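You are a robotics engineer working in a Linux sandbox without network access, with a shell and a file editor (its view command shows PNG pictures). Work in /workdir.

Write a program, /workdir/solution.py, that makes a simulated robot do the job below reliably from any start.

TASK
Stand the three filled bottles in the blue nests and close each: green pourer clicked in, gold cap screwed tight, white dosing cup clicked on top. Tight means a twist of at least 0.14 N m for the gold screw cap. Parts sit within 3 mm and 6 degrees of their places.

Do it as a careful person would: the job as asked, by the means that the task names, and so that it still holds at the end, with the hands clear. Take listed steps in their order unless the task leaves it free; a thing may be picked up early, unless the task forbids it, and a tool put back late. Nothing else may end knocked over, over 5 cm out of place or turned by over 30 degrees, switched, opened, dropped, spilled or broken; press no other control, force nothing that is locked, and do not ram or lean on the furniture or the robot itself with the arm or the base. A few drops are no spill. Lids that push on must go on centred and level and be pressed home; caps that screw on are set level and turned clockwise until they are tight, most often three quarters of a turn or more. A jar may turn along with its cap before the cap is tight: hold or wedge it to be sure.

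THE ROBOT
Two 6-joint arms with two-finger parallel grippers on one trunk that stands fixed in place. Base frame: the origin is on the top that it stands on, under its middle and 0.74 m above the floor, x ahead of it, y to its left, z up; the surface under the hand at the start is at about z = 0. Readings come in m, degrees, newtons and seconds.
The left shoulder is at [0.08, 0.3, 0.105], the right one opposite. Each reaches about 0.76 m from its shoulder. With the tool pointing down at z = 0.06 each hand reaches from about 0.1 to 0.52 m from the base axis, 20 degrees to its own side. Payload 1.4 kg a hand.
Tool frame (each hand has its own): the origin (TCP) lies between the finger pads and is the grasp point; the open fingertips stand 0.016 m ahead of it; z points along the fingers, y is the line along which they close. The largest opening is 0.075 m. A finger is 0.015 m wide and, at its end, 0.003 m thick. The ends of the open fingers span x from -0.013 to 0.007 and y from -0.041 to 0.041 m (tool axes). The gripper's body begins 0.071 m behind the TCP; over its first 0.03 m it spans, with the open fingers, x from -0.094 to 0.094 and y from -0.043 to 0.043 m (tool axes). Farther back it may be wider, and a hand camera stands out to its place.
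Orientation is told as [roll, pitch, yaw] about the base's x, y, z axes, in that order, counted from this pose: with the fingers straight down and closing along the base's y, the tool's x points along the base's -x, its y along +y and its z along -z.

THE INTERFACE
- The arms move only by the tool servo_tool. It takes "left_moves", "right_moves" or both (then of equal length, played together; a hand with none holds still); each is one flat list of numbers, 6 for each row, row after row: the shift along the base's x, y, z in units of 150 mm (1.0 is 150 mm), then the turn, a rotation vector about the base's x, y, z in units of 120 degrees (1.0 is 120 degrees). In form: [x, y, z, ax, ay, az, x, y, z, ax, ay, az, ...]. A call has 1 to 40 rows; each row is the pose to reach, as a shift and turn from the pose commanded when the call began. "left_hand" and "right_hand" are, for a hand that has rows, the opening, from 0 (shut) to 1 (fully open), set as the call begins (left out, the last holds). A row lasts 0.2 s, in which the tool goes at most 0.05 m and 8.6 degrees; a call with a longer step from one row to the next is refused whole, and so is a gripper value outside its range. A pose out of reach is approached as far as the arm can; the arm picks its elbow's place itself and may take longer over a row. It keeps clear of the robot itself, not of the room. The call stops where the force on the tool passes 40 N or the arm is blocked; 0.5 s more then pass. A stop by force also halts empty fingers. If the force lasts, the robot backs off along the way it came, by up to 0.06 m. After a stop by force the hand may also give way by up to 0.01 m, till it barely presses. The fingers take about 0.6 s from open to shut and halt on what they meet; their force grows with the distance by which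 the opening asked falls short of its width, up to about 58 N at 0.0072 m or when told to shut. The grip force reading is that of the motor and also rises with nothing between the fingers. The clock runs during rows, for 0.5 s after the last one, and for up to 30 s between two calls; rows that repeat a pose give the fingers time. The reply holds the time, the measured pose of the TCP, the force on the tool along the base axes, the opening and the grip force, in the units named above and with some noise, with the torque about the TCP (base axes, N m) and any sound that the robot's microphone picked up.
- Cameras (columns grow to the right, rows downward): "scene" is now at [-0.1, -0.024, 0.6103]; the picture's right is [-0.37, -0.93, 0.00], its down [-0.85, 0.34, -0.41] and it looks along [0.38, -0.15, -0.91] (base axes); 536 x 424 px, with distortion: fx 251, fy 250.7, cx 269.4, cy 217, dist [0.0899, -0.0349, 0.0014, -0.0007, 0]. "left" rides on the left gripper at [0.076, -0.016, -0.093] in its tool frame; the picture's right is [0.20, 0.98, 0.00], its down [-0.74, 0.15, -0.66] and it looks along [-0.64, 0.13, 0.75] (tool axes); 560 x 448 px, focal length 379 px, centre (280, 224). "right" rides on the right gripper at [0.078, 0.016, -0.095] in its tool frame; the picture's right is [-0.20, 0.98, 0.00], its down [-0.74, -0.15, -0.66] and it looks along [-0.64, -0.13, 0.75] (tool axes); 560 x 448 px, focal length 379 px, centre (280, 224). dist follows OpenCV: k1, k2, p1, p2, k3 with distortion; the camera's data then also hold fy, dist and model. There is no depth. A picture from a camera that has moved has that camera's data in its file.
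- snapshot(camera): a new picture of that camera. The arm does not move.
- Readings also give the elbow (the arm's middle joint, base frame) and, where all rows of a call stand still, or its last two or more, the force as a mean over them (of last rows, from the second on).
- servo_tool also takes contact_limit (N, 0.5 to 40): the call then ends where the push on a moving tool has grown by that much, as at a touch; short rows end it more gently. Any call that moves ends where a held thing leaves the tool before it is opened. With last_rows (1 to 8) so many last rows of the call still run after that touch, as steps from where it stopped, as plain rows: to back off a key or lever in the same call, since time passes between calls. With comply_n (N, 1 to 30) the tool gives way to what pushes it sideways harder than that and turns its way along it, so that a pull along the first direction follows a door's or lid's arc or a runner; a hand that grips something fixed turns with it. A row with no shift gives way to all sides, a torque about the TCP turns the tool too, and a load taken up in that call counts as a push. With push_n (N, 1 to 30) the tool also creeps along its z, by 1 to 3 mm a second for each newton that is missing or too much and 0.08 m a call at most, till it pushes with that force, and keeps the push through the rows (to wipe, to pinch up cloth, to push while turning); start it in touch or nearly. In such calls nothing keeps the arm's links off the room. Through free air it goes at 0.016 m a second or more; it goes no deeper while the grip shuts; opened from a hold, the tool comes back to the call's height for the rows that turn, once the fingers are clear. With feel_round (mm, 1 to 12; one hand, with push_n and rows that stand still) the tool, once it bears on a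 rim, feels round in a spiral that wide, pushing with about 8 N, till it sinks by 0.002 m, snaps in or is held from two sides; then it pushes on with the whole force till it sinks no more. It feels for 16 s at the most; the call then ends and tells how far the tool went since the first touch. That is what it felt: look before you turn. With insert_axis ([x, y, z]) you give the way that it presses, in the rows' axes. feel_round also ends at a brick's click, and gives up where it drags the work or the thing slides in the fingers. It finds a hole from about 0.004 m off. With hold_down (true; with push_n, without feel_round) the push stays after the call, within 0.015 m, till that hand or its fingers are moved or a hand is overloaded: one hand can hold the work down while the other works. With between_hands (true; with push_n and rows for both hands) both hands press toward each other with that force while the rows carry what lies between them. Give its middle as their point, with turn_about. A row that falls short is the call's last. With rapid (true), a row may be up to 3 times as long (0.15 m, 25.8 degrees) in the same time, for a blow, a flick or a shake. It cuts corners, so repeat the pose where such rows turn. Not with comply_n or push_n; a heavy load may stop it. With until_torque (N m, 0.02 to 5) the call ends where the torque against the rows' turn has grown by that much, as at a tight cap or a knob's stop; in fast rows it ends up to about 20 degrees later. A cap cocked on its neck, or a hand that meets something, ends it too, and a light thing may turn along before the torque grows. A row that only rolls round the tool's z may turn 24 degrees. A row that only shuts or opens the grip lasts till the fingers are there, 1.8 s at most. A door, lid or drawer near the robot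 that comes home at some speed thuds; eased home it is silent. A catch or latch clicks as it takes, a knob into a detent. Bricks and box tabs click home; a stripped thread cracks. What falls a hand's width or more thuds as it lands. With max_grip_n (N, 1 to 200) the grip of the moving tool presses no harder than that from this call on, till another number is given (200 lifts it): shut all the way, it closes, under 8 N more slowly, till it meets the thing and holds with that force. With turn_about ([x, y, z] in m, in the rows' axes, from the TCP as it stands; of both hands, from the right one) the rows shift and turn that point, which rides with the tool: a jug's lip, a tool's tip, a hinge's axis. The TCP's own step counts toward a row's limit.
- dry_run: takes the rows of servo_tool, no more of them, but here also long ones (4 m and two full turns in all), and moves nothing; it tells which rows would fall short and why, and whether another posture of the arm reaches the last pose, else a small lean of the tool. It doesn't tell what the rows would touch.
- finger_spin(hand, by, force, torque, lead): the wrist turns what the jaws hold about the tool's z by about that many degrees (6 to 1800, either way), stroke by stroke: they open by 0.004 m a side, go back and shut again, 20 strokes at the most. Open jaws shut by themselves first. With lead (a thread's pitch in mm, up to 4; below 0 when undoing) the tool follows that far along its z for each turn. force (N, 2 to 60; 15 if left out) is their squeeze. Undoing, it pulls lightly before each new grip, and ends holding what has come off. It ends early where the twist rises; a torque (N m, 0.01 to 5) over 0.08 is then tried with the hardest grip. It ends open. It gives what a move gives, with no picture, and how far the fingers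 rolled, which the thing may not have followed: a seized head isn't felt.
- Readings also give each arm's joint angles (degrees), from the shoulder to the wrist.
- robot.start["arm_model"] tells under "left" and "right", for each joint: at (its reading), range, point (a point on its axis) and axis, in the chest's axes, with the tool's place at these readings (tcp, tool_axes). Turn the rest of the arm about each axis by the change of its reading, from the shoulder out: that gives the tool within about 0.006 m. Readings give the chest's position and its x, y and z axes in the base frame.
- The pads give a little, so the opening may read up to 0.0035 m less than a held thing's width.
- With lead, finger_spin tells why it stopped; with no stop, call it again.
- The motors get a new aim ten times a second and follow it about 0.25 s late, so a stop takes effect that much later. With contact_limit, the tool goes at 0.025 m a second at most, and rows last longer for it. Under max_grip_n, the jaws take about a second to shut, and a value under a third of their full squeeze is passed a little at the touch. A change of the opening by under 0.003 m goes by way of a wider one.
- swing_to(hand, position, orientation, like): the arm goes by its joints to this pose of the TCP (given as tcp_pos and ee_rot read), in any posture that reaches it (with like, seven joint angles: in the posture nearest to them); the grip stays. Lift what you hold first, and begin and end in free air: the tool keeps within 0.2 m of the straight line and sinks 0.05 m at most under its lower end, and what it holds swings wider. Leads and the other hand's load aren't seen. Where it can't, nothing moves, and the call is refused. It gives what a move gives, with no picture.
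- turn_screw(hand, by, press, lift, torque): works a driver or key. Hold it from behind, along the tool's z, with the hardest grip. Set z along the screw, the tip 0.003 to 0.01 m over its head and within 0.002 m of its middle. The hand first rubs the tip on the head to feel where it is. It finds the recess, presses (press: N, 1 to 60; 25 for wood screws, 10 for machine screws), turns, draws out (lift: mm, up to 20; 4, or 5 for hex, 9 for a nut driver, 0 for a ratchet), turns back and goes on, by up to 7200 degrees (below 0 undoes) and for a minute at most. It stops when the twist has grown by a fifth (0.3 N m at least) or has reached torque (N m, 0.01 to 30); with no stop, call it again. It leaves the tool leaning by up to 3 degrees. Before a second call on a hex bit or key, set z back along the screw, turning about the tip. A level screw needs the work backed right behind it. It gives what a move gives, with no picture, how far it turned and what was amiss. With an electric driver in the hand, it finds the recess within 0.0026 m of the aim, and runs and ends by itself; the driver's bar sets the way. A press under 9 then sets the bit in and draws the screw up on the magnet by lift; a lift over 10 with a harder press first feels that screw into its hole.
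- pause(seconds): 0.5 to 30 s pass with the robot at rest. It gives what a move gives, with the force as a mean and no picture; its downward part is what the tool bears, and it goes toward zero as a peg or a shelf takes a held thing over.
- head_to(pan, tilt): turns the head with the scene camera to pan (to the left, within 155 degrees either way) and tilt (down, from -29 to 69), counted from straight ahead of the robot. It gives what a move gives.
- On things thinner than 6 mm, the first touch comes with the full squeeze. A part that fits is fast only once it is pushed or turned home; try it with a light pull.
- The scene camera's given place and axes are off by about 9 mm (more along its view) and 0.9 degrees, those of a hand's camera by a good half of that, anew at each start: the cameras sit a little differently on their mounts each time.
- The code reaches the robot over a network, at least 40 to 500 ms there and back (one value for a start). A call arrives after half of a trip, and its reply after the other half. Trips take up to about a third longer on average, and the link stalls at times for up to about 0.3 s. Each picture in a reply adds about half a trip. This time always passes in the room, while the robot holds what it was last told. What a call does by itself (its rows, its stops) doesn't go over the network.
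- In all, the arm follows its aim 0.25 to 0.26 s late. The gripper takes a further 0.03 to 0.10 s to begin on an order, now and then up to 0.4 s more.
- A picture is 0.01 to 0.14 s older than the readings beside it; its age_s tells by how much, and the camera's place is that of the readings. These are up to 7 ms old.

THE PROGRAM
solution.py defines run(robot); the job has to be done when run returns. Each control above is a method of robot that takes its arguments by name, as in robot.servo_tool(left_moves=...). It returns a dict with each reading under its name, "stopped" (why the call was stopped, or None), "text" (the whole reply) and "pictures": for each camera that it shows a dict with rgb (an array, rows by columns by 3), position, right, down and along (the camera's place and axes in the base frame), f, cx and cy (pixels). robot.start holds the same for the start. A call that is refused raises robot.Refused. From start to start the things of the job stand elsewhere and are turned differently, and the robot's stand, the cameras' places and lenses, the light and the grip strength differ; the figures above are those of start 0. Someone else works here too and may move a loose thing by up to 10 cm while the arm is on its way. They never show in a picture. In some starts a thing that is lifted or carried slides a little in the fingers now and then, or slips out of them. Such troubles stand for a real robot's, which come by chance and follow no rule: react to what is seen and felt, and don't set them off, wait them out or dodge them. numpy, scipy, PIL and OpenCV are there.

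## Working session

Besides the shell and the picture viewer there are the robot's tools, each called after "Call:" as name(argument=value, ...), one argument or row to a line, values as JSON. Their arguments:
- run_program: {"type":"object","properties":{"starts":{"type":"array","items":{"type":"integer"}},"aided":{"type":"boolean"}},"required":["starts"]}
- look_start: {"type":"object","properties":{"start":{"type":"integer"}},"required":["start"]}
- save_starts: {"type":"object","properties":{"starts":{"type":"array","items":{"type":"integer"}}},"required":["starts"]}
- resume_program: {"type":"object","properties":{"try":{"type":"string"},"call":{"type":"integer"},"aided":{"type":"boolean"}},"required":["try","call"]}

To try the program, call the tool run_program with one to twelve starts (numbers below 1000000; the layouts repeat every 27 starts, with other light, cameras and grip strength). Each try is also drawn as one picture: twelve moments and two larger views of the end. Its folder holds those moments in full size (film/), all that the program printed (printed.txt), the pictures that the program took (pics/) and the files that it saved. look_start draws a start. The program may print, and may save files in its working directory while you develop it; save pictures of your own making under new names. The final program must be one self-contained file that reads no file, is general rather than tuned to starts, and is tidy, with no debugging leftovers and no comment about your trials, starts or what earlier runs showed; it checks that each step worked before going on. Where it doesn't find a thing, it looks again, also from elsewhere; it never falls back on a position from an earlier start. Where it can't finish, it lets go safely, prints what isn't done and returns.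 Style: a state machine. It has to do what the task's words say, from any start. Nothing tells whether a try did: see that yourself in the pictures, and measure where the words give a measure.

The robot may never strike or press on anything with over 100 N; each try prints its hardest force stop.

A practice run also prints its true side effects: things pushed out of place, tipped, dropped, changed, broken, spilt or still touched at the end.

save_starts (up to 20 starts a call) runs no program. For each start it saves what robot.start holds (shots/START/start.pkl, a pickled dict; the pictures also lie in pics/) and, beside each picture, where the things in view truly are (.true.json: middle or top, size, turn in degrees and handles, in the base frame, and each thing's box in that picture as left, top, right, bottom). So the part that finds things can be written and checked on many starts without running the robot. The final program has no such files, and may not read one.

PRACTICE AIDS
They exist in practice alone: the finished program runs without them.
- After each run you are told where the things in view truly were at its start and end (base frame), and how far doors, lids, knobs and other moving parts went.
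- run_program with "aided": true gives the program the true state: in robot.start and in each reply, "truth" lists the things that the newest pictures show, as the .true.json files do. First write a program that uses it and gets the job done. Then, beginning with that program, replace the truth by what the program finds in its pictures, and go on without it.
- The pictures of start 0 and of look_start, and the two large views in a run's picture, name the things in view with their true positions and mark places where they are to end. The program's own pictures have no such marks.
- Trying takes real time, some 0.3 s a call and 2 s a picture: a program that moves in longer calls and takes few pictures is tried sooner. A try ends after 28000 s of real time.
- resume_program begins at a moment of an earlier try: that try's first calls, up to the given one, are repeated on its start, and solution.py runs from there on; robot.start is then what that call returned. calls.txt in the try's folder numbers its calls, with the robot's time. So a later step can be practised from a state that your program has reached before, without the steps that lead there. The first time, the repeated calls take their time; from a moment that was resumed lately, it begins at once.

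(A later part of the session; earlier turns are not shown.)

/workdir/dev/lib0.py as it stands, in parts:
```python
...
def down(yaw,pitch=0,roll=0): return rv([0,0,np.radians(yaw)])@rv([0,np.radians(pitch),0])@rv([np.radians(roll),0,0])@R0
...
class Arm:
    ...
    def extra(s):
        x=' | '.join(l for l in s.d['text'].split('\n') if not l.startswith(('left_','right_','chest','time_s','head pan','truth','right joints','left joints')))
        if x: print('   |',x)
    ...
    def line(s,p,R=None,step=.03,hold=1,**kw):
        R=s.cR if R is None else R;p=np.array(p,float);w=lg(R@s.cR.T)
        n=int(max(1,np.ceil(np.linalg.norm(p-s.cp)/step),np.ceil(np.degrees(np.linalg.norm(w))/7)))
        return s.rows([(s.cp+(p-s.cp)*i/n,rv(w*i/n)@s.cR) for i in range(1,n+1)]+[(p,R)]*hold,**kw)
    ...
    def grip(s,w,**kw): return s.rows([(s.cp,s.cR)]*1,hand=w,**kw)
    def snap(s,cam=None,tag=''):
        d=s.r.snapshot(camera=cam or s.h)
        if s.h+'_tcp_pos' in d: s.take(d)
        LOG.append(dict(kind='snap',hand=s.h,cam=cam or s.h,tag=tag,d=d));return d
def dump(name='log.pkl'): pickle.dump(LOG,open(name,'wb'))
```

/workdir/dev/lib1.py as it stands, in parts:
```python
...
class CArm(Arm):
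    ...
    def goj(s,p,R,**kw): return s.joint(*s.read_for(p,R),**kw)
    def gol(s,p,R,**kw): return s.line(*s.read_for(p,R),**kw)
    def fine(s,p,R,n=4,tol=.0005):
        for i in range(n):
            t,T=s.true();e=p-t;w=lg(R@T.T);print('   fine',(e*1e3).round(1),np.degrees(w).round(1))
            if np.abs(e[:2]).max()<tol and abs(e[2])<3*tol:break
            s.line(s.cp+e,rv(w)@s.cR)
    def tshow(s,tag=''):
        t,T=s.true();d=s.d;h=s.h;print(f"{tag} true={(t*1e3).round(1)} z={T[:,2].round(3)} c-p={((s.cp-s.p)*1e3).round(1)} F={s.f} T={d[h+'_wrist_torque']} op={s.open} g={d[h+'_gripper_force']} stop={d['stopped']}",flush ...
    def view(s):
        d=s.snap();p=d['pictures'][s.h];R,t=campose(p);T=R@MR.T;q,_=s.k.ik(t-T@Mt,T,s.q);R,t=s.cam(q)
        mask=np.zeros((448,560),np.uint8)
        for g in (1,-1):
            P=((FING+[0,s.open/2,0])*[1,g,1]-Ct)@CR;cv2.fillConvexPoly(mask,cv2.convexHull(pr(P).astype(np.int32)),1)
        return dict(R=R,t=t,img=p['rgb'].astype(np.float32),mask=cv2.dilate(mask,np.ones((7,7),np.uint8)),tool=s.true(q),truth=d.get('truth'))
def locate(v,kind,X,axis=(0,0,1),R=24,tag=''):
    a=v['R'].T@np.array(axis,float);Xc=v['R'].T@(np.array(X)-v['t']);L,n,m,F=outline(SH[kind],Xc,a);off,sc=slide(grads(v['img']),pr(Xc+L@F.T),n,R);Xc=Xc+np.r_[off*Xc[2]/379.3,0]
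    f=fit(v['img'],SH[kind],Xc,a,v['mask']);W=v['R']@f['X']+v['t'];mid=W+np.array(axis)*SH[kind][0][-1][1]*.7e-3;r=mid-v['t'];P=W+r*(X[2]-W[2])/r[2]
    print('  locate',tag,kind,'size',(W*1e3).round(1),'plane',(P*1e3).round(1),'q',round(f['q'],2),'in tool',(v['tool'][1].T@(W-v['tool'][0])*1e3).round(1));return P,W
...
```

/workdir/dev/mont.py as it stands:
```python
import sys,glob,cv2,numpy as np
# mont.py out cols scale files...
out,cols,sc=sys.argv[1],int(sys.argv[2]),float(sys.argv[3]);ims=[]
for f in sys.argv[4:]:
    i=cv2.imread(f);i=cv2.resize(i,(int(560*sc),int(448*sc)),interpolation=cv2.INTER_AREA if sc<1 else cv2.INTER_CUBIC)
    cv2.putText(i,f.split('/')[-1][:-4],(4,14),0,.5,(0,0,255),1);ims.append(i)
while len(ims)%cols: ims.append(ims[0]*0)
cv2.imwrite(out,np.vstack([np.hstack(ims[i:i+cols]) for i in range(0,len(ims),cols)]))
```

```bash
cd /workdir; cut -c1-210 runs/008_start0/printed.txt | grep -v fine; cd runs/008_start0/pics; python3 ../../../dev/mont.py /workdir/dev/m0.png 3 .9 $(ls *right.png | tail -6)
```

```text
  locate  nest size [ 196.4 -201.6    0.1] plane [ 196.4 -201.6    0. ] q 0.98 in tool [  0.3   2.2 109. ]
  locate  bottle size [101.   70.6  -0.7] plane [100.9  70.2   0. ] q 0.52 in tool [ -0.3  -3.4 112.9]
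  locate  bottle size [101.8  70.    1.7] plane [102.3  71.3   0. ] q 0.47 in tool [ 0.1 -1.3 70.9]
gripped true=[102.2  71.7  55.3] z=[-0. -0. -1.] c-p=[ 0.9 -0.2 -0.6] F=[-0.2 -1.1 -1. ] T=[0.03, 0.01, -0.02] op=0.0337 g=27.6 stop=None
  locate  bottle size [108.1  77.1  66.5] plane [108.7  78.6  65. ] q 0.25 in tool [-4.6 -4.3 56.5]
  truth [([0.254, 0.073, 0.047], -89.0, 0), ([0.192, 0.159, 0.047], -102.0, 0), ([0.186, -0.2, 0.089], -110.0, 1)]
down true=[ 189.5 -201.6   93.2] z=[-0.002 -0.001 -1.   ] c-p=[-0.1 -0.7  0. ] F=[-0.3  0.  -0.7] T=[-0.02, 0.04, -0.03] op=0.0337 g=27.6 stop=None
down true=[ 190.  -201.6   88.8] z=[-0.001  0.    -1.   ] c-p=[-0.6 -0.7 -0.6] F=[-1.   1.1 -0.7] T=[0.02, 0.01, 0.0] op=0.0337 g=27.6 stop=None
down true=[ 190.1 -201.5   88.2] z=[ 0.001  0.004 -1.   ] c-p=[-0.7 -0.8 -5. ] F=[1.  1.3 5.4] T=[-0.07, 0.09, -0.03] op=0.0337 g=27.2 stop=None
down true=[ 190.  -201.6   88. ] z=[ 0.004  0.006 -1.   ] c-p=[-0.6 -0.7 -9.8] F=[ 1.3  0.9 11.9] T=[-0.1, 0.1, -0.05] op=0.0337 g=27.9 stop=None
down true=[ 189.7 -201.7   87.9] z=[ 0.006  0.009 -1.   ] c-p=[ -0.4  -0.6 -14.7] F=[ 2.2  1.8 15.9] T=[-0.12, 0.17, 0.02] op=0.0337 g=27.4 stop=None
down true=[ 190.3 -201.1   87.2] z=[ 0.009  0.011 -1.   ] c-p=[ -1.   -1.2 -19. ] F=[ 2.4  2.3 22.2] T=[-0.11, 0.21, -0.07] op=0.0337 g=27.8 stop=None
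down true=[ 189.9 -201.6   86.6] z=[ 0.01   0.012 -1.   ] c-p=[ -0.6  -0.7 -23.4] F=[ 2.6  1.7 23.6] T=[-0.06, 0.29, -0.05] op=0.0337 g=28.2 stop=None
down true=[ 189.1 -202.    85.6] z=[ 0.009  0.011 -1.   ] c-p=[  0.2  -0.3 -27.4] F=[ 1.8  2.  27.2] T=[-0.04, 0.28, -0.02] op=0.0337 g=27.9 stop=None
  truth [([0.254, 0.073, 0.047], -89.0, 0), ([0.192, 0.159, 0.047], -102.0, 0), ([0.267, -0.141, 0.021], -51.0, 100)]
  locate  bottle size [ 202.5 -200.2    9. ] plane [ 204.2 -199.4    6. ] q 0.26 in tool [-11.7  -4.9 119. ]
  locate  pourer size [ 179.3 -485.9    2.9] plane [ 179.1 -485.4    4. ] q 0.58 in tool [-3.7  0.3 80.9]
  locate  pourer size [ 179.4 -484.5    5.5] plane [ 179.7 -485.4    4. ] q 0.88 in tool [ 1.2  1.2 39.1]
gripped true=[ 181.2 -484.9   29.1] z=[-0.001 -0.001 -1.   ] c-p=[ 0.4  0.3 -0.7] F=[-0.7  1.  -0.2] T=[0.02, 0.02, 0.01] op=0.0204 g=27.7 stop=None
  locate  pourer size [ 179.5 -483.9  101.2] plane [ 180.3 -486.1   98.1] q 0.52 in tool [ 1.4 -0.6 23.9]
  truth [([0.202, -0.196, 0.112], -80.0, 0)]
  locate  bottle size [ 202.1 -199.4    5.2] plane [ 201.7 -199.6    6. ] q 0.32 in tool [  3.8   0.9 121.6]
down true=[ 206.1 -197.6  126.3] z=[ 0.006  0.001 -1.   ] c-p=[ 0.8  0.1 -0.4] F=[-0.5 -0.1 -1.6] T=[0.0, -0.04, -0.03] op=0.0204 g=27.3 stop=None
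down true=[ 206.5 -197.1  124.4] z=[ 0.007  0.003 -1.   ] c-p=[ 0.4 -0.4 -0.5] F=[-0.4  0.5  0.6] T=[-0.02, 0.02, -0.02] op=0.0204 g=27.9 stop=None
down true=[ 206.8 -196.9  122.5] z=[ 0.007  0.003 -1.   ] c-p=[ 0.1 -0.6 -0.6] F=[ 0.2 -0.1  0.8] T=[-0.04, 0.03, 0.02] op=0.0204 g=27.3 stop=None
down true=[ 206.2 -197.3  120.8] z=[ 0.005  0.002 -1.   ] c-p=[ 0.7 -0.2 -0.9] F=[-0.3  0.8 -0.4] T=[0.01, 0.0, 0.03] op=0.0204 g=27.9 stop=None
down true=[ 205.9 -197.7  118.3] z=[ 0.004  0.001 -1.   ] c-p=[ 1.   0.2 -0.4] F=[-0.3  0.2 -0.5] T=[-0.02, 0.03, -0.02] op=0.0204 g=27.1 stop=None
down true=[ 205.9 -196.9  116.6] z=[ 0.005  0.002 -1.   ] c-p=[ 1.  -0.6 -0.7] F=[ 0.1 -0.1 -0.3] T=[0.0, 0.04, -0.01] op=0.0204 g=27.6 stop=None
down true=[ 205.7 -197.   114.6] z=[ 0.004  0.001 -1.   ] c-p=[ 1.2 -0.5 -0.7] F=[ 0.8  0.2 -0.3] T=[0.0, 0.08, -0.05] op=0.0204 g=27.0 stop=None
down true=[ 205.7 -197.3  112.5] z=[ 0.004  0.001 -1.   ] c-p=[ 1.2 -0.2 -0.6] F=[ 0.2 -0.2  1.6] T=[-0.05, 0.03, -0.02] op=0.0204 g=27.8 stop=None
down true=[ 205.  -197.3  110.2] z=[ 0.003  0.    -1.   ] c-p=[ 1.9 -0.2 -0.3] F=[ 0.8  0.8 -0.1] T=[0.0, 0.01, -0.01] op=0.0204 g=27.4 stop=None
down true=[ 206.2 -197.1  108.6] z=[ 0.007  0.003 -1.   ] c-p=[ 0.7 -0.4 -0.7] F=[0.8 0.5 0.8] T=[0.0, 0.03, 0.01] op=0.0204 g=27.7 stop=None
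down true=[ 206.7 -197.1  107. ] z=[ 0.008  0.004 -1.   ] c-p=[ 0.2 -0.4 -1.1] F=[0.1 0.6 0.3] T=[0.02, 0.02, -0.03] op=0.0204 g=27.8 stop=None
down true=[ 206.  -197.2  105.6] z=[ 0.007  0.003 -1.   ] c-p=[ 0.9 -0.3 -1.7] F=[0.5 0.5 0.4] T=[-0.01, -0.01, 0.03] op=0.0204 g=27.3 stop=None
  truth [([0.203, -0.195, 0.091], -80.0, 1)]
  truth [([0.254, 0.073, 0.047], -89.0, 0), ([0.192, 0.159, 0.047], -102.0, 0), ([0.267, -0.141, 0.021], -51.0, 100)]
  truth [([0.202, -0.202, 0.018], -104.0, 79)]
```

```bash
cd /workdir; cat > dev/e4.py <<'EOF'
import sys;sys.path.insert(0,'/workdir/dev')
from lib1 import *
def tr(a,word,near):
    t=a.snap()['truth'];t=t['things'] if isinstance(t,dict) else t
    x=min((x for x in t if word in x['name']),key=lambda x:np.linalg.norm(np.array(x['centre'])-near));print('  truth',word,x['centre'],x['yaw'],x['tilt'],x['foot_top_z']);return np.array(x['centre'])
def pick(a,kind,X,R,h,look,force,op):
    a.goj(X+[0,0,look],R,hand=op);v=a.view();X,_=locate(v,kind,X)
    a.gol(X+[0,0,h+.012],R);v=a.view();X,_=locate(v,kind,X)
    a.gol(X+[0,0,h],R);a.fine(X+[0,0,h],R,2)
    a.grip(0,max_grip_n=force);a.grip(0);a.tshow('gripped')
    a.gol(np.r_[X[:2],.125 if kind=='bottle' else .145],R)
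def align(a,word,goal):
    for i in range(4):
        e=goal-tr(a,word,a.p)
        if np.abs(e[:2]).max()<.0006 and abs(e[2])<.002:break
        a.line(a.cp+e)
def run(robot):
    a=CArm(robot,'right');a.line(a.cp+[0,0,.02])
    N=np.array([.194,-.2005,0]);RN=down(36)
    a.goj(N+[0,0,.13],RN)
    pick(a,'bottle',np.array([.100,.071,0]),down(84),.058,.11,30,1)
    a.goj(N+[0,0,.115],RN);align(a,'bottle',N+[0,0,.086])
    for i in range(8):
        a.line(a.cp-[0,0,.005],step=.005);a.tshow('down');a.extra()
    tr(a,'bottle',a.p);a.grip(.7);a.extra();a.line(a.cp+[0,0,.08]);B=tr(a,'bottle',a.p);B[2]+=.0465
    pick(a,'pourer',np.array([.178,-.485,.004]),down(-57),.028,.08,30,.5)
    a.goj(B+[0,0,.045],RN);align(a,'pourer',B+[0,0,.012]);a.snap('scene')
    for i in range(20):
        a.line(a.cp-[0,0,.002],step=.005);a.tshow('down');a.extra()
        if a.f[2]>25:break
    tr(a,'pourer',a.p);tr(a,'bottle',a.p)
    a.line(a.cp+[0,0,a.p[2]-a.cp[2]]);a.grip(.6);a.extra();a.line(a.cp+[0,0,.03]);tr(a,'pourer',a.p)
    dump()
EOF
cp dev/e4.py solution.py
```

```text
(no output)
```

Call:
run_program(
  starts=[0],
  aided=true,
)

```text
start 0: the program ran to its end; ended at 89 s after 79 calls; force stops 0; side effects: none; picture: runs/009_start0/film.png
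truly, at the start (base frame, m): filled amber bottle middle [0.254, 0.073, 0.047], turned -89.0 degrees; filled amber bottle middle [0.192, 0.159, 0.047], turned -102.0 degrees; filled amber bottle middle [0.096, 0.071, 0.047], turned -64.0 degrees; green pourer middle [0.178, -0.485, 0.013], turned -173.0 degrees; gold screw cap middle [0.244, -0.477, 0.016], turned -173.0 degrees; white dosing cup middle [0.309, -0.469, 0.017], turned -173.0 degrees; green pourer middle [0.186, -0.55, 0.013], turned -173.0 degrees; gold screw cap middle [0.252, -0.543, 0.016], turned -173.0 degrees; white dosing cup middle [0.317, -0.535, 0.017], turned -173.0 degrees; green pourer middle [0.194, -0.616, 0.013], turned -173.0 degrees; gold screw cap middle [0.26, -0.608, 0.016], turned -173.0 degrees; white dosing cup middle [0.325, -0.6, 0.017], turned -173.0 degrees; grey closure tray middle [0.252, -0.543, 0.006], turned -83.0 degrees
truly, at the end (base frame, m): filled amber bottle middle [0.254, 0.073, 0.047], turned -89.0 degrees; filled amber bottle middle [0.192, 0.159, 0.047], turned -102.0 degrees; filled amber bottle middle [0.195, -0.2, 0.055], turned -112.0 degrees; green pourer middle [0.195, -0.2, 0.102], turned -81.0 degrees; gold screw cap middle [0.244, -0.477, 0.016], turned -173.0 degrees; white dosing cup middle [0.309, -0.469, 0.017], turned -173.0 degrees; gold screw cap middle [0.252, -0.543, 0.016], turned -173.0 degrees; white dosing cup middle [0.317, -0.535, 0.017], turned -173.0 degrees; gold screw cap middle [0.26, -0.608, 0.016], turned -173.0 degrees; white dosing cup middle [0.325, -0.6, 0.017], turned -173.0 degrees; leaflet middle [0.437, -0.156, 0.133], turned -84.0 degrees; grey closure tray middle [0.252, -0.543, 0.006], turned -83.0 degrees
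 -1.   ] c-p=[ 1.7 -0.1 -1.3] F=[-0.2  0.1  0.5] T=[0.01, 0.04, 0.02] op=0.0202 g=27.0 stop=None
down true=[ 199.  -202.7  119.5] z=[-0.006 -0.002 -1.   ] c-p=[ 2.1 -0.3 -1. ] F=[-0.3  0.3 -0.1] T=[-0.03, 0.01, -0.01] op=0.0202 g=28.0 stop=None
down true=[ 199.1 -202.8  119. ] z=[-0.006 -0.002 -1.   ] c-p=[ 2.  -0.2 -2.5] F=[0.  0.8 1.7] T=[0.02, 0.04, -0.01] op=0.0202 g=27.0 stop=None
down true=[ 198.8 -202.6  118.7] z=[-0.007 -0.    -1.   ] c-p=[ 2.3 -0.4 -4.2] F=[-0.2  0.5  4.2] T=[-0.04, 0.02, -0.01] op=0.0202 g=27.3 stop=None
down true=[ 198.9 -202.9  118.6] z=[-0.004  0.002 -1.   ] c-p=[ 2.2 -0.1 -6.1] F=[0.8 1.5 6.3] T=[-0.05, 0.04, -0.02] op=0.0202 g=27.6 stop=None
down true=[ 198.8 -202.8  118.5] z=[-0.     0.005 -1.   ] c-p=[ 2.3 -0.2 -8. ] F=[-0.1  1.1  8.5] T=[-0.04, 0.03, -0.01] op=0.0202 g=27.6 stop=None
down true=[ 198.9 -202.6  118.1] z=[-0.001  0.006 -1.   ] c-p=[ 2.2 -0.4 -9.6] F=[ 0.2  1.2 10.8] T=[0.0, -0.02, 0.01] op=0.0202 g=27.7 stop=None
down true=[ 198.6 -202.5  118. ] z=[ 0.005  0.01  -1.   ] c-p=[  2.5  -0.5 -11.5] F=[ 0.5  2.1 12.2] T=[0.0, 0.03, -0.01] op=0.0202 g=27.3 stop=None
down true=[ 198.7 -202.6  118. ] z=[ 0.005  0.01  -1.   ] c-p=[  2.4  -0.4 -13.5] F=[ 0.8  1.4 13.6] T=[0.1, 0.0, 0.0] op=0.0202 g=27.4 stop=None
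down true=[ 198.7 -202.6  117.9] z=[ 0.005  0.01  -1.   ] c-p=[  2.4  -0.4 -15.4] F=[ 1.8  1.6 15.3] T=[0.06, 0.07, -0.01] op=0.0202 g=27.3 stop=None
down true=[ 198.6 -202.5  117.8] z=[ 0.005  0.01  -1.   ] c-p=[  2.5  -0.5 -17.3] F=[ 1.7  2.6 18.2] T=[0.07, 0.07, -0.03] op=0.0202 g=27.3 stop=None
down true=[ 198.5 -202.5  117.8] z=[ 0.009  0.013 -1.   ] c-p=[  2.6  -0.5 -19.2] F=[ 1.5  1.4 20.7] T=[0.04, 0.08, 0.01] op=0.0202 g=27.3 stop=None
down true=[ 198.6 -202.5  117.6] z=[ 0.008  0.014 -1.   ] c-p=[  2.5  -0.5 -21.1] F=[-1.   2.3 21. ] T=[0.05, 0.05, -0.04] op=0.0202 g=27.3 stop=None
down true=[ 198.3 -203.   117.5] z=[ 0.014  0.021 -1.   ] c-p=[  2.7  -0.1 -22.9] F=[ 0.2  1.5 22.5] T=[0.01, 0.1, -0.02] op=0.0202 g=27.2 stop=None
down true=[ 197.9 -203.1  117.1] z=[ 0.014  0.021 -1.   ] c-p=[  3.1   0.  -24.5] F=[-0.2  1.3 24.4] T=[0.06, 0.08, -0.03] op=0.0202 g=27.5 stop=None
down true=[ 197.2 -203.8  116.2] z=[ 0.013  0.02  -1.   ] c-p=[  3.8   0.7 -25.6] F=[ 1.5  1.1 25.7] T=[0.03, 0.1, -0.04] op=0.0202 g=27.2 stop=None
  truth pourer [0.195, -0.201, 0.102] -80.0 2 [0.093, 0.111]
  truth bottle [0.195, -0.201, 0.054] -112.0 0 [0.008, 0.101]
  truth pourer [0.195, -0.2, 0.102] -81.0 0 [0.093, 0.111]
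```

```bash
cd /workdir; cut -c1-170 runs/009_start0/printed.txt | grep -v fine | head -34; tail -1 runs/009_start0/calls.txt
```

```text
  locate  bottle size [99.9 69.9  0.2] plane [99.9 70.   0. ] q 0.52 in tool [  0.7   0.8 112.2]
  locate  bottle size [100.7  70.2   1.8] plane [101.2  71.6   0. ] q 0.45 in tool [-1.5  0.1 69.9]
gripped true=[101.   71.9  56. ] z=[ 0.006 -0.003 -1.   ] c-p=[ 0.2  0.2 -1. ] F=[-0.1 -0.1  1.1] T=[-0.02, -0.02, 0.06] op=0.0338 g=28.1 stop=None
  truth bottle [0.188, -0.198, 0.107] -111.0 0 [0.061, 0.154]
  truth bottle [0.195, -0.201, 0.088] -111.0 1 [0.041, 0.135]
  truth bottle [0.195, -0.201, 0.085] -111.0 1 [0.039, 0.132]
  truth bottle [0.195, -0.201, 0.085] -111.0 1 [0.039, 0.132]
down true=[ 198.3 -200.6   89. ] z=[ 0.001 -0.005 -1.   ] c-p=[-1.2 -0.8 -0. ] F=[ 0.6 -1.9  0. ] T=[-0.05, 0.0, 0.03] op=0.0338 g=28.1 stop=None
down true=[ 197.6 -201.3   84.3] z=[ 0.001 -0.005 -1.   ] c-p=[-0.5 -0.1 -0.2] F=[ 0.2  0.6 -0.1] T=[-0.02, 0.04, 0.04] op=0.0338 g=27.9 stop=None
down true=[ 198.4 -201.    79.7] z=[ 0.005 -0.002 -1.   ] c-p=[-1.3 -0.4 -0.6] F=[ 0.6  0.2 -1. ] T=[-0.09, 0.03, -0.01] op=0.0338 g=28.2 stop=None
down true=[ 198.1 -200.8   73.4] z=[ 0.005 -0.002 -1.   ] c-p=[-1.  -0.6  0.7] F=[ 1.   0.4 -0.1] T=[-0.04, 0.04, 0.04] op=0.0338 g=28.1 stop=None
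down true=[ 198.5 -200.9   69. ] z=[ 0.005 -0.002 -1.   ] c-p=[-1.3 -0.5  0.1] F=[0.3 0.4 0. ] T=[-0.02, 0.03, 0.0] op=0.0338 g=28.4 stop=None
down true=[ 198.5 -200.6   63.7] z=[ 0.006 -0.001 -1.   ] c-p=[-1.3 -0.7  0.4] F=[ 0.3  0.4 -0.1] T=[-0.02, 0.04, -0.02] op=0.0338 g=28.6 stop=None
down true=[ 197.9 -200.3   60.8] z=[ 0.005 -0.002 -1.   ] c-p=[-0.7 -1.  -1.7] F=[-0.7 -1.1 -0.7] T=[0.01, -0.02, 0.01] op=0.0338 g=28.3 stop=None
down true=[ 198.9 -200.5   60.4] z=[ 0.006 -0.001 -1.   ] c-p=[-1.7 -0.8 -6.3] F=[0.2 0.8 5.9] T=[-0.08, 0.07, -0.02] op=0.0338 g=28.3 stop=None
  truth bottle [0.194, -0.201, 0.055] -111.0 1 [0.008, 0.102]
  truth bottle [0.195, -0.2, 0.055] -111.0 0 [0.008, 0.101]
  locate  pourer size [ 178.8 -484.4    6.2] plane [ 179.2 -485.5    4. ] q 0.9 in tool [-1.5 -0.2 78.4]
  locate  pourer size [ 178.3 -484.7    6. ] plane [ 178.8 -486.     4. ] q 0.93 in tool [ 1.7  0.4 40.4]
gripped true=[ 178.8 -486.3   31. ] z=[ 0.004  0.    -1.   ] c-p=[ 0.8  1.2 -0.8] F=[-0.5  0.2  0.9] T=[-0.03, 0.01, 0.02] op=0.0202 g=28.0 stop=None
  truth pourer [0.195, -0.198, 0.13] -81.0 2 [0.121, 0.139]
  truth pourer [0.192, -0.199, 0.113] -81.0 2 [0.104, 0.122]
  truth pourer [0.193, -0.2, 0.113] -80.0 2 [0.104, 0.122]
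  truth pourer [0.194, -0.2, 0.114] -81.0 2 [0.104, 0.123]
down true=[ 200.1 -202.   129. ] z=[-0.002  0.001 -1.   ] c-p=[ 1.  -1.  -0.5] F=[ 0.5 -0.8  0.8] T=[-0.03, 0.05, 0.01] op=0.0202 g=27.8 stop=None
down true=[ 200.2 -202.4  127.4] z=[-0.002  0.001 -1.   ] c-p=[ 0.9 -0.6 -0.9] F=[-0.5  0.6 -0.2] T=[-0.03, -0.01, -0.02] op=0.0202 g=27.0 stop=None
down true=[ 200.  -202.3  126.2] z=[-0.002  0.001 -1.   ] c-p=[ 1.1 -0.7 -1.7] F=[0.7 0.6 2.4] T=[0.03, -0.01, 0.03] op=0.0202 g=27.6 stop=None
down true=[ 198.8 -202.7  124.8] z=[-0.006 -0.002 -1.   ] c-p=[ 2.3 -0.3 -2.3] F=[0.4 0.3 1.4] T=[-0.04, 0.02, -0.02] op=0.0202 g=27.9 stop=None
down true=[ 199.4 -202.9  121.8] z=[-0.005 -0.001 -1.   ] c-p=[ 1.7 -0.1 -1.3] F=[-0.2  0.1  0.5] T=[0.01, 0.04, 0.02] op=0.0202 g=27.0 stop=None
down true=[ 199.  -202.7  119.5] z=[-0.006 -0.002 -1.   ] c-p=[ 2.1 -0.3 -1. ] F=[-0.3  0.3 -0.1] T=[-0.03, 0.01, -0.01] op=0.0202 g=28.0 stop=None
down true=[ 199.1 -202.8  119. ] z=[-0.006 -0.002 -1.   ] c-p=[ 2.  -0.2 -2.5] F=[0.  0.8 1.7] T=[0.02, 0.04, -0.01] op=0.0202 g=27.0 stop=None
down true=[ 198.8 -202.6  118.7] z=[-0.007 -0.    -1.   ] c-p=[ 2.3 -0.4 -4.2] F=[-0.2  0.5  4.2] T=[-0.04, 0.02, -0.01] op=0.0202 g=27.3 stop=None
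down true=[ 198.9 -202.9  118.6] z=[-0.004  0.002 -1.   ] c-p=[ 2.2 -0.1 -6.1] F=[0.8 1.5 6.3] T=[-0.05, 0.04, -0.02] op=0.0202 g=27.6 stop=None
down true=[ 198.8 -202.8  118.5] z=[-0.     0.005 -1.   ] c-p=[ 2.3 -0.2 -8. ] F=[-0.1  1.1  8.5] T=[-0.04, 0.03, -0.01] op=0.0202 g=27.6 stop=None
79 89.1 s snapshot
```

```bash
cd /workdir; ls; ls dev runs; cat dev/lib0.py
```

```text
dev
pics
runs
shots
solution.py
start0
dev:
__pycache__
c1.pkl
c1.py
c2.pkl
c2.py
c3.py
c4.py
d1.py
d2.py
e1.py
e2.py
e3.py
e4.py
f1.py
k0.py
lib0.py
lib1.py
m0.png
m1.png
m2.png
mont.py
s0.png
th0.pkl
vis0.py

runs:
003_start8
004_start1
005_start0
006_start0
007_start0
008_start0
009_start0
import numpy as np, cv2, pickle, time
from scipy.spatial.transform import Rotation as Rot
np.set_printoptions(precision=4,suppress=True,linewidth=170)
R0=np.diag([-1.,1,-1])
def rv(v): return Rot.from_rotvec(v).as_matrix()
def lg(R): return Rot.from_matrix(R).as_rotvec()
def down(yaw,pitch=0,roll=0): return rv([0,0,np.radians(yaw)])@rv([0,np.radians(pitch),0])@rv([np.radians(roll),0,0])@R0
class Kin:
    def __init__(s,hand):
        g=1 if hand=='left' else -1
        s.g=g
        s.P=np.array([[.06,.3*g,.064],[.08,.3*g,.105],[.08,.3*g,.369],[.325,.3*g,.429],[.3645,.3*g,.355],[.325,.3*g,.3197]])
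        s.A=np.array([[0,0,-g],[0,1,0],[0,1,0],[0,1,0],[g,0,0],[0,0,g]],float)
        s.tcp=np.array([.281,.3*g,.1888]);s.ref=np.radians([0,0,90,90,90,0])
        s.lo=np.radians([-148,-88,2,-88,2,-118]);s.hi=np.radians([173,118,175,88,178,118])
    def fk(s,q,full=False):
        R=np.eye(3);t=np.zeros(3);P=[];A=[]
        for j in range(6):
            P.append(R@s.P[j]+t);A.append(R@s.A[j])
            Rj=cv2.Rodrigues(s.A[j]*(q[j]-s.ref[j]))[0]
            t=t+R@(s.P[j]-Rj@s.P[j]);R=R@Rj
        p=R@s.tcp+t
        return (p,R@R0,np.array(P),np.array(A)) if full else (p,R@R0)
    def ik(s,p,R,q=None):
        if q is None:
            w=p-0.044*R[:,0]-0.165*R[:,2];az=np.arctan2(w[1]-s.P[0,1],w[0]-s.P[0,0])
            yaw=np.arctan2(R[0,1]*-1,R[1,1]);d=(yaw-az+np.pi)%(2*np.pi)-np.pi
            q=np.array([-s.g*az,0,1.7,1.4,np.pi/2,s.g*d])
        q=q.copy()
        for i in range(60):
            a,B,P,A=s.fk(q,True);e=np.r_[p-a,.2*lg(R@B.T)]
            if np.abs(e).max()<1e-6:break
            J=np.vstack([np.cross(A,a-P).T,.2*A.T]);dq=np.linalg.solve(J.T@J+1e-5*np.eye(6),J.T@e)
            q+=dq*min(1,.4/np.abs(dq).max())
        return q,np.abs(e).max()<1e-4
LOG=[]
class Arm:
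    def __init__(s,robot,hand,st=None):
        s.r=robot;s.h=hand;s.k=Kin(hand);s.take(st or robot.start);s.cp=s.p.copy();s.cR=s.R.copy()
    def take(s,d):
        s.d=d;h=s.h
        s.p=np.array(d[h+'_tcp_pos']);s.R=Rot.from_euler('xyz',d[h+'_ee_rot'],degrees=True).as_matrix()@R0
        s.q=np.radians(np.delete(d[h+'_joint angles'],2));s.f=np.array(d[h+'_wrist_force']);s.open=d[h+'_opening']
    def show(s,tag=''):
        d=s.d;h=s.h
        print(f"{tag} t={d['time_s']} p={s.p} rot={d[h+'_ee_rot']} c-p={(s.cp-s.p)*1000} q={np.degrees(s.q).round(1)} F={s.f} T={d[h+'_wrist_torque']} op={s.open} g={d[h+'_gripper_force']} stop={d['stopped']}",flush=True)
    def extra(s):
        x=' | '.join(l for l in s.d['text'].split('\n') if not l.startswith(('left_','right_','chest','time_s','head pan','truth','right joints','left joints')))
        if x: print('   |',x)
    def rows(s,poses,**kw):
        flat=[]
        for p,R in poses: flat+=list((p-s.cp)/.15)+list(lg(R@s.cR.T)/np.radians(120))
        if 'hand' in kw: kw[s.h+'_hand']=kw.pop('hand')
        d=s.r.servo_tool(**{s.h+'_moves':[float(x) for x in flat]},**kw)
        s.cp,s.cR=poses[-1][0].copy(),poses[-1][1].copy();s.take(d)
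        LOG.append(dict(kind='move',hand=s.h,cp=s.cp.copy(),cR=s.cR.copy(),kw=kw,d={k:v for k,v in d.items() if k!='pictures'}))
        return d
    def line(s,p,R=None,step=.03,hold=1,**kw):
        R=s.cR if R is None else R;p=np.array(p,float);w=lg(R@s.cR.T)
        n=int(max(1,np.ceil(np.linalg.norm(p-s.cp)/step),np.ceil(np.degrees(np.linalg.norm(w))/7)))
        return s.rows([(s.cp+(p-s.cp)*i/n,rv(w*i/n)@s.cR) for i in range(1,n+1)]+[(p,R)]*hold,**kw)
    def joint(s,p,R,**kw):
        q0,_=s.k.ik(s.cp,s.cR,s.q);q1,ok=s.k.ik(np.array(p,float),R)
        if not ok or (q1<s.k.lo).any() or (q1>s.k.hi).any(): print('IK?',np.degrees(q1),ok)
        n=int(np.ceil(np.degrees(np.abs(q1-q0).max()+abs(q1[0]-q0[0]))/7))+1
        n=max(n,int(np.linalg.norm(p-s.cp)/.03))
        ps=[s.k.fk(q0+(q1-q0)*i/n) for i in range(1,n+1)]+[(np.array(p,float),R)]
        for i in range(0,len(ps),40): d=s.rows(ps[i:i+40],**kw)
        return d
    def to(s,p,R=None,it=2,**kw):
        R=s.cR if R is None else R;p=np.array(p,float)
        for i in range(it):
            s.line(s.cp+p-s.p,R@s.R.T@s.cR,**kw)
    def grip(s,w,**kw): return s.rows([(s.cp,s.cR)]*1,hand=w,**kw)
    def snap(s,cam=None,tag=''):
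        d=s.r.snapshot(camera=cam or s.h)
        if s.h+'_tcp_pos' in d: s.take(d)
        LOG.append(dict(kind='snap',hand=s.h,cam=cam or s.h,tag=tag,d=d));return d
def dump(name='log.pkl'): pickle.dump(LOG,open(name,'wb'))
```

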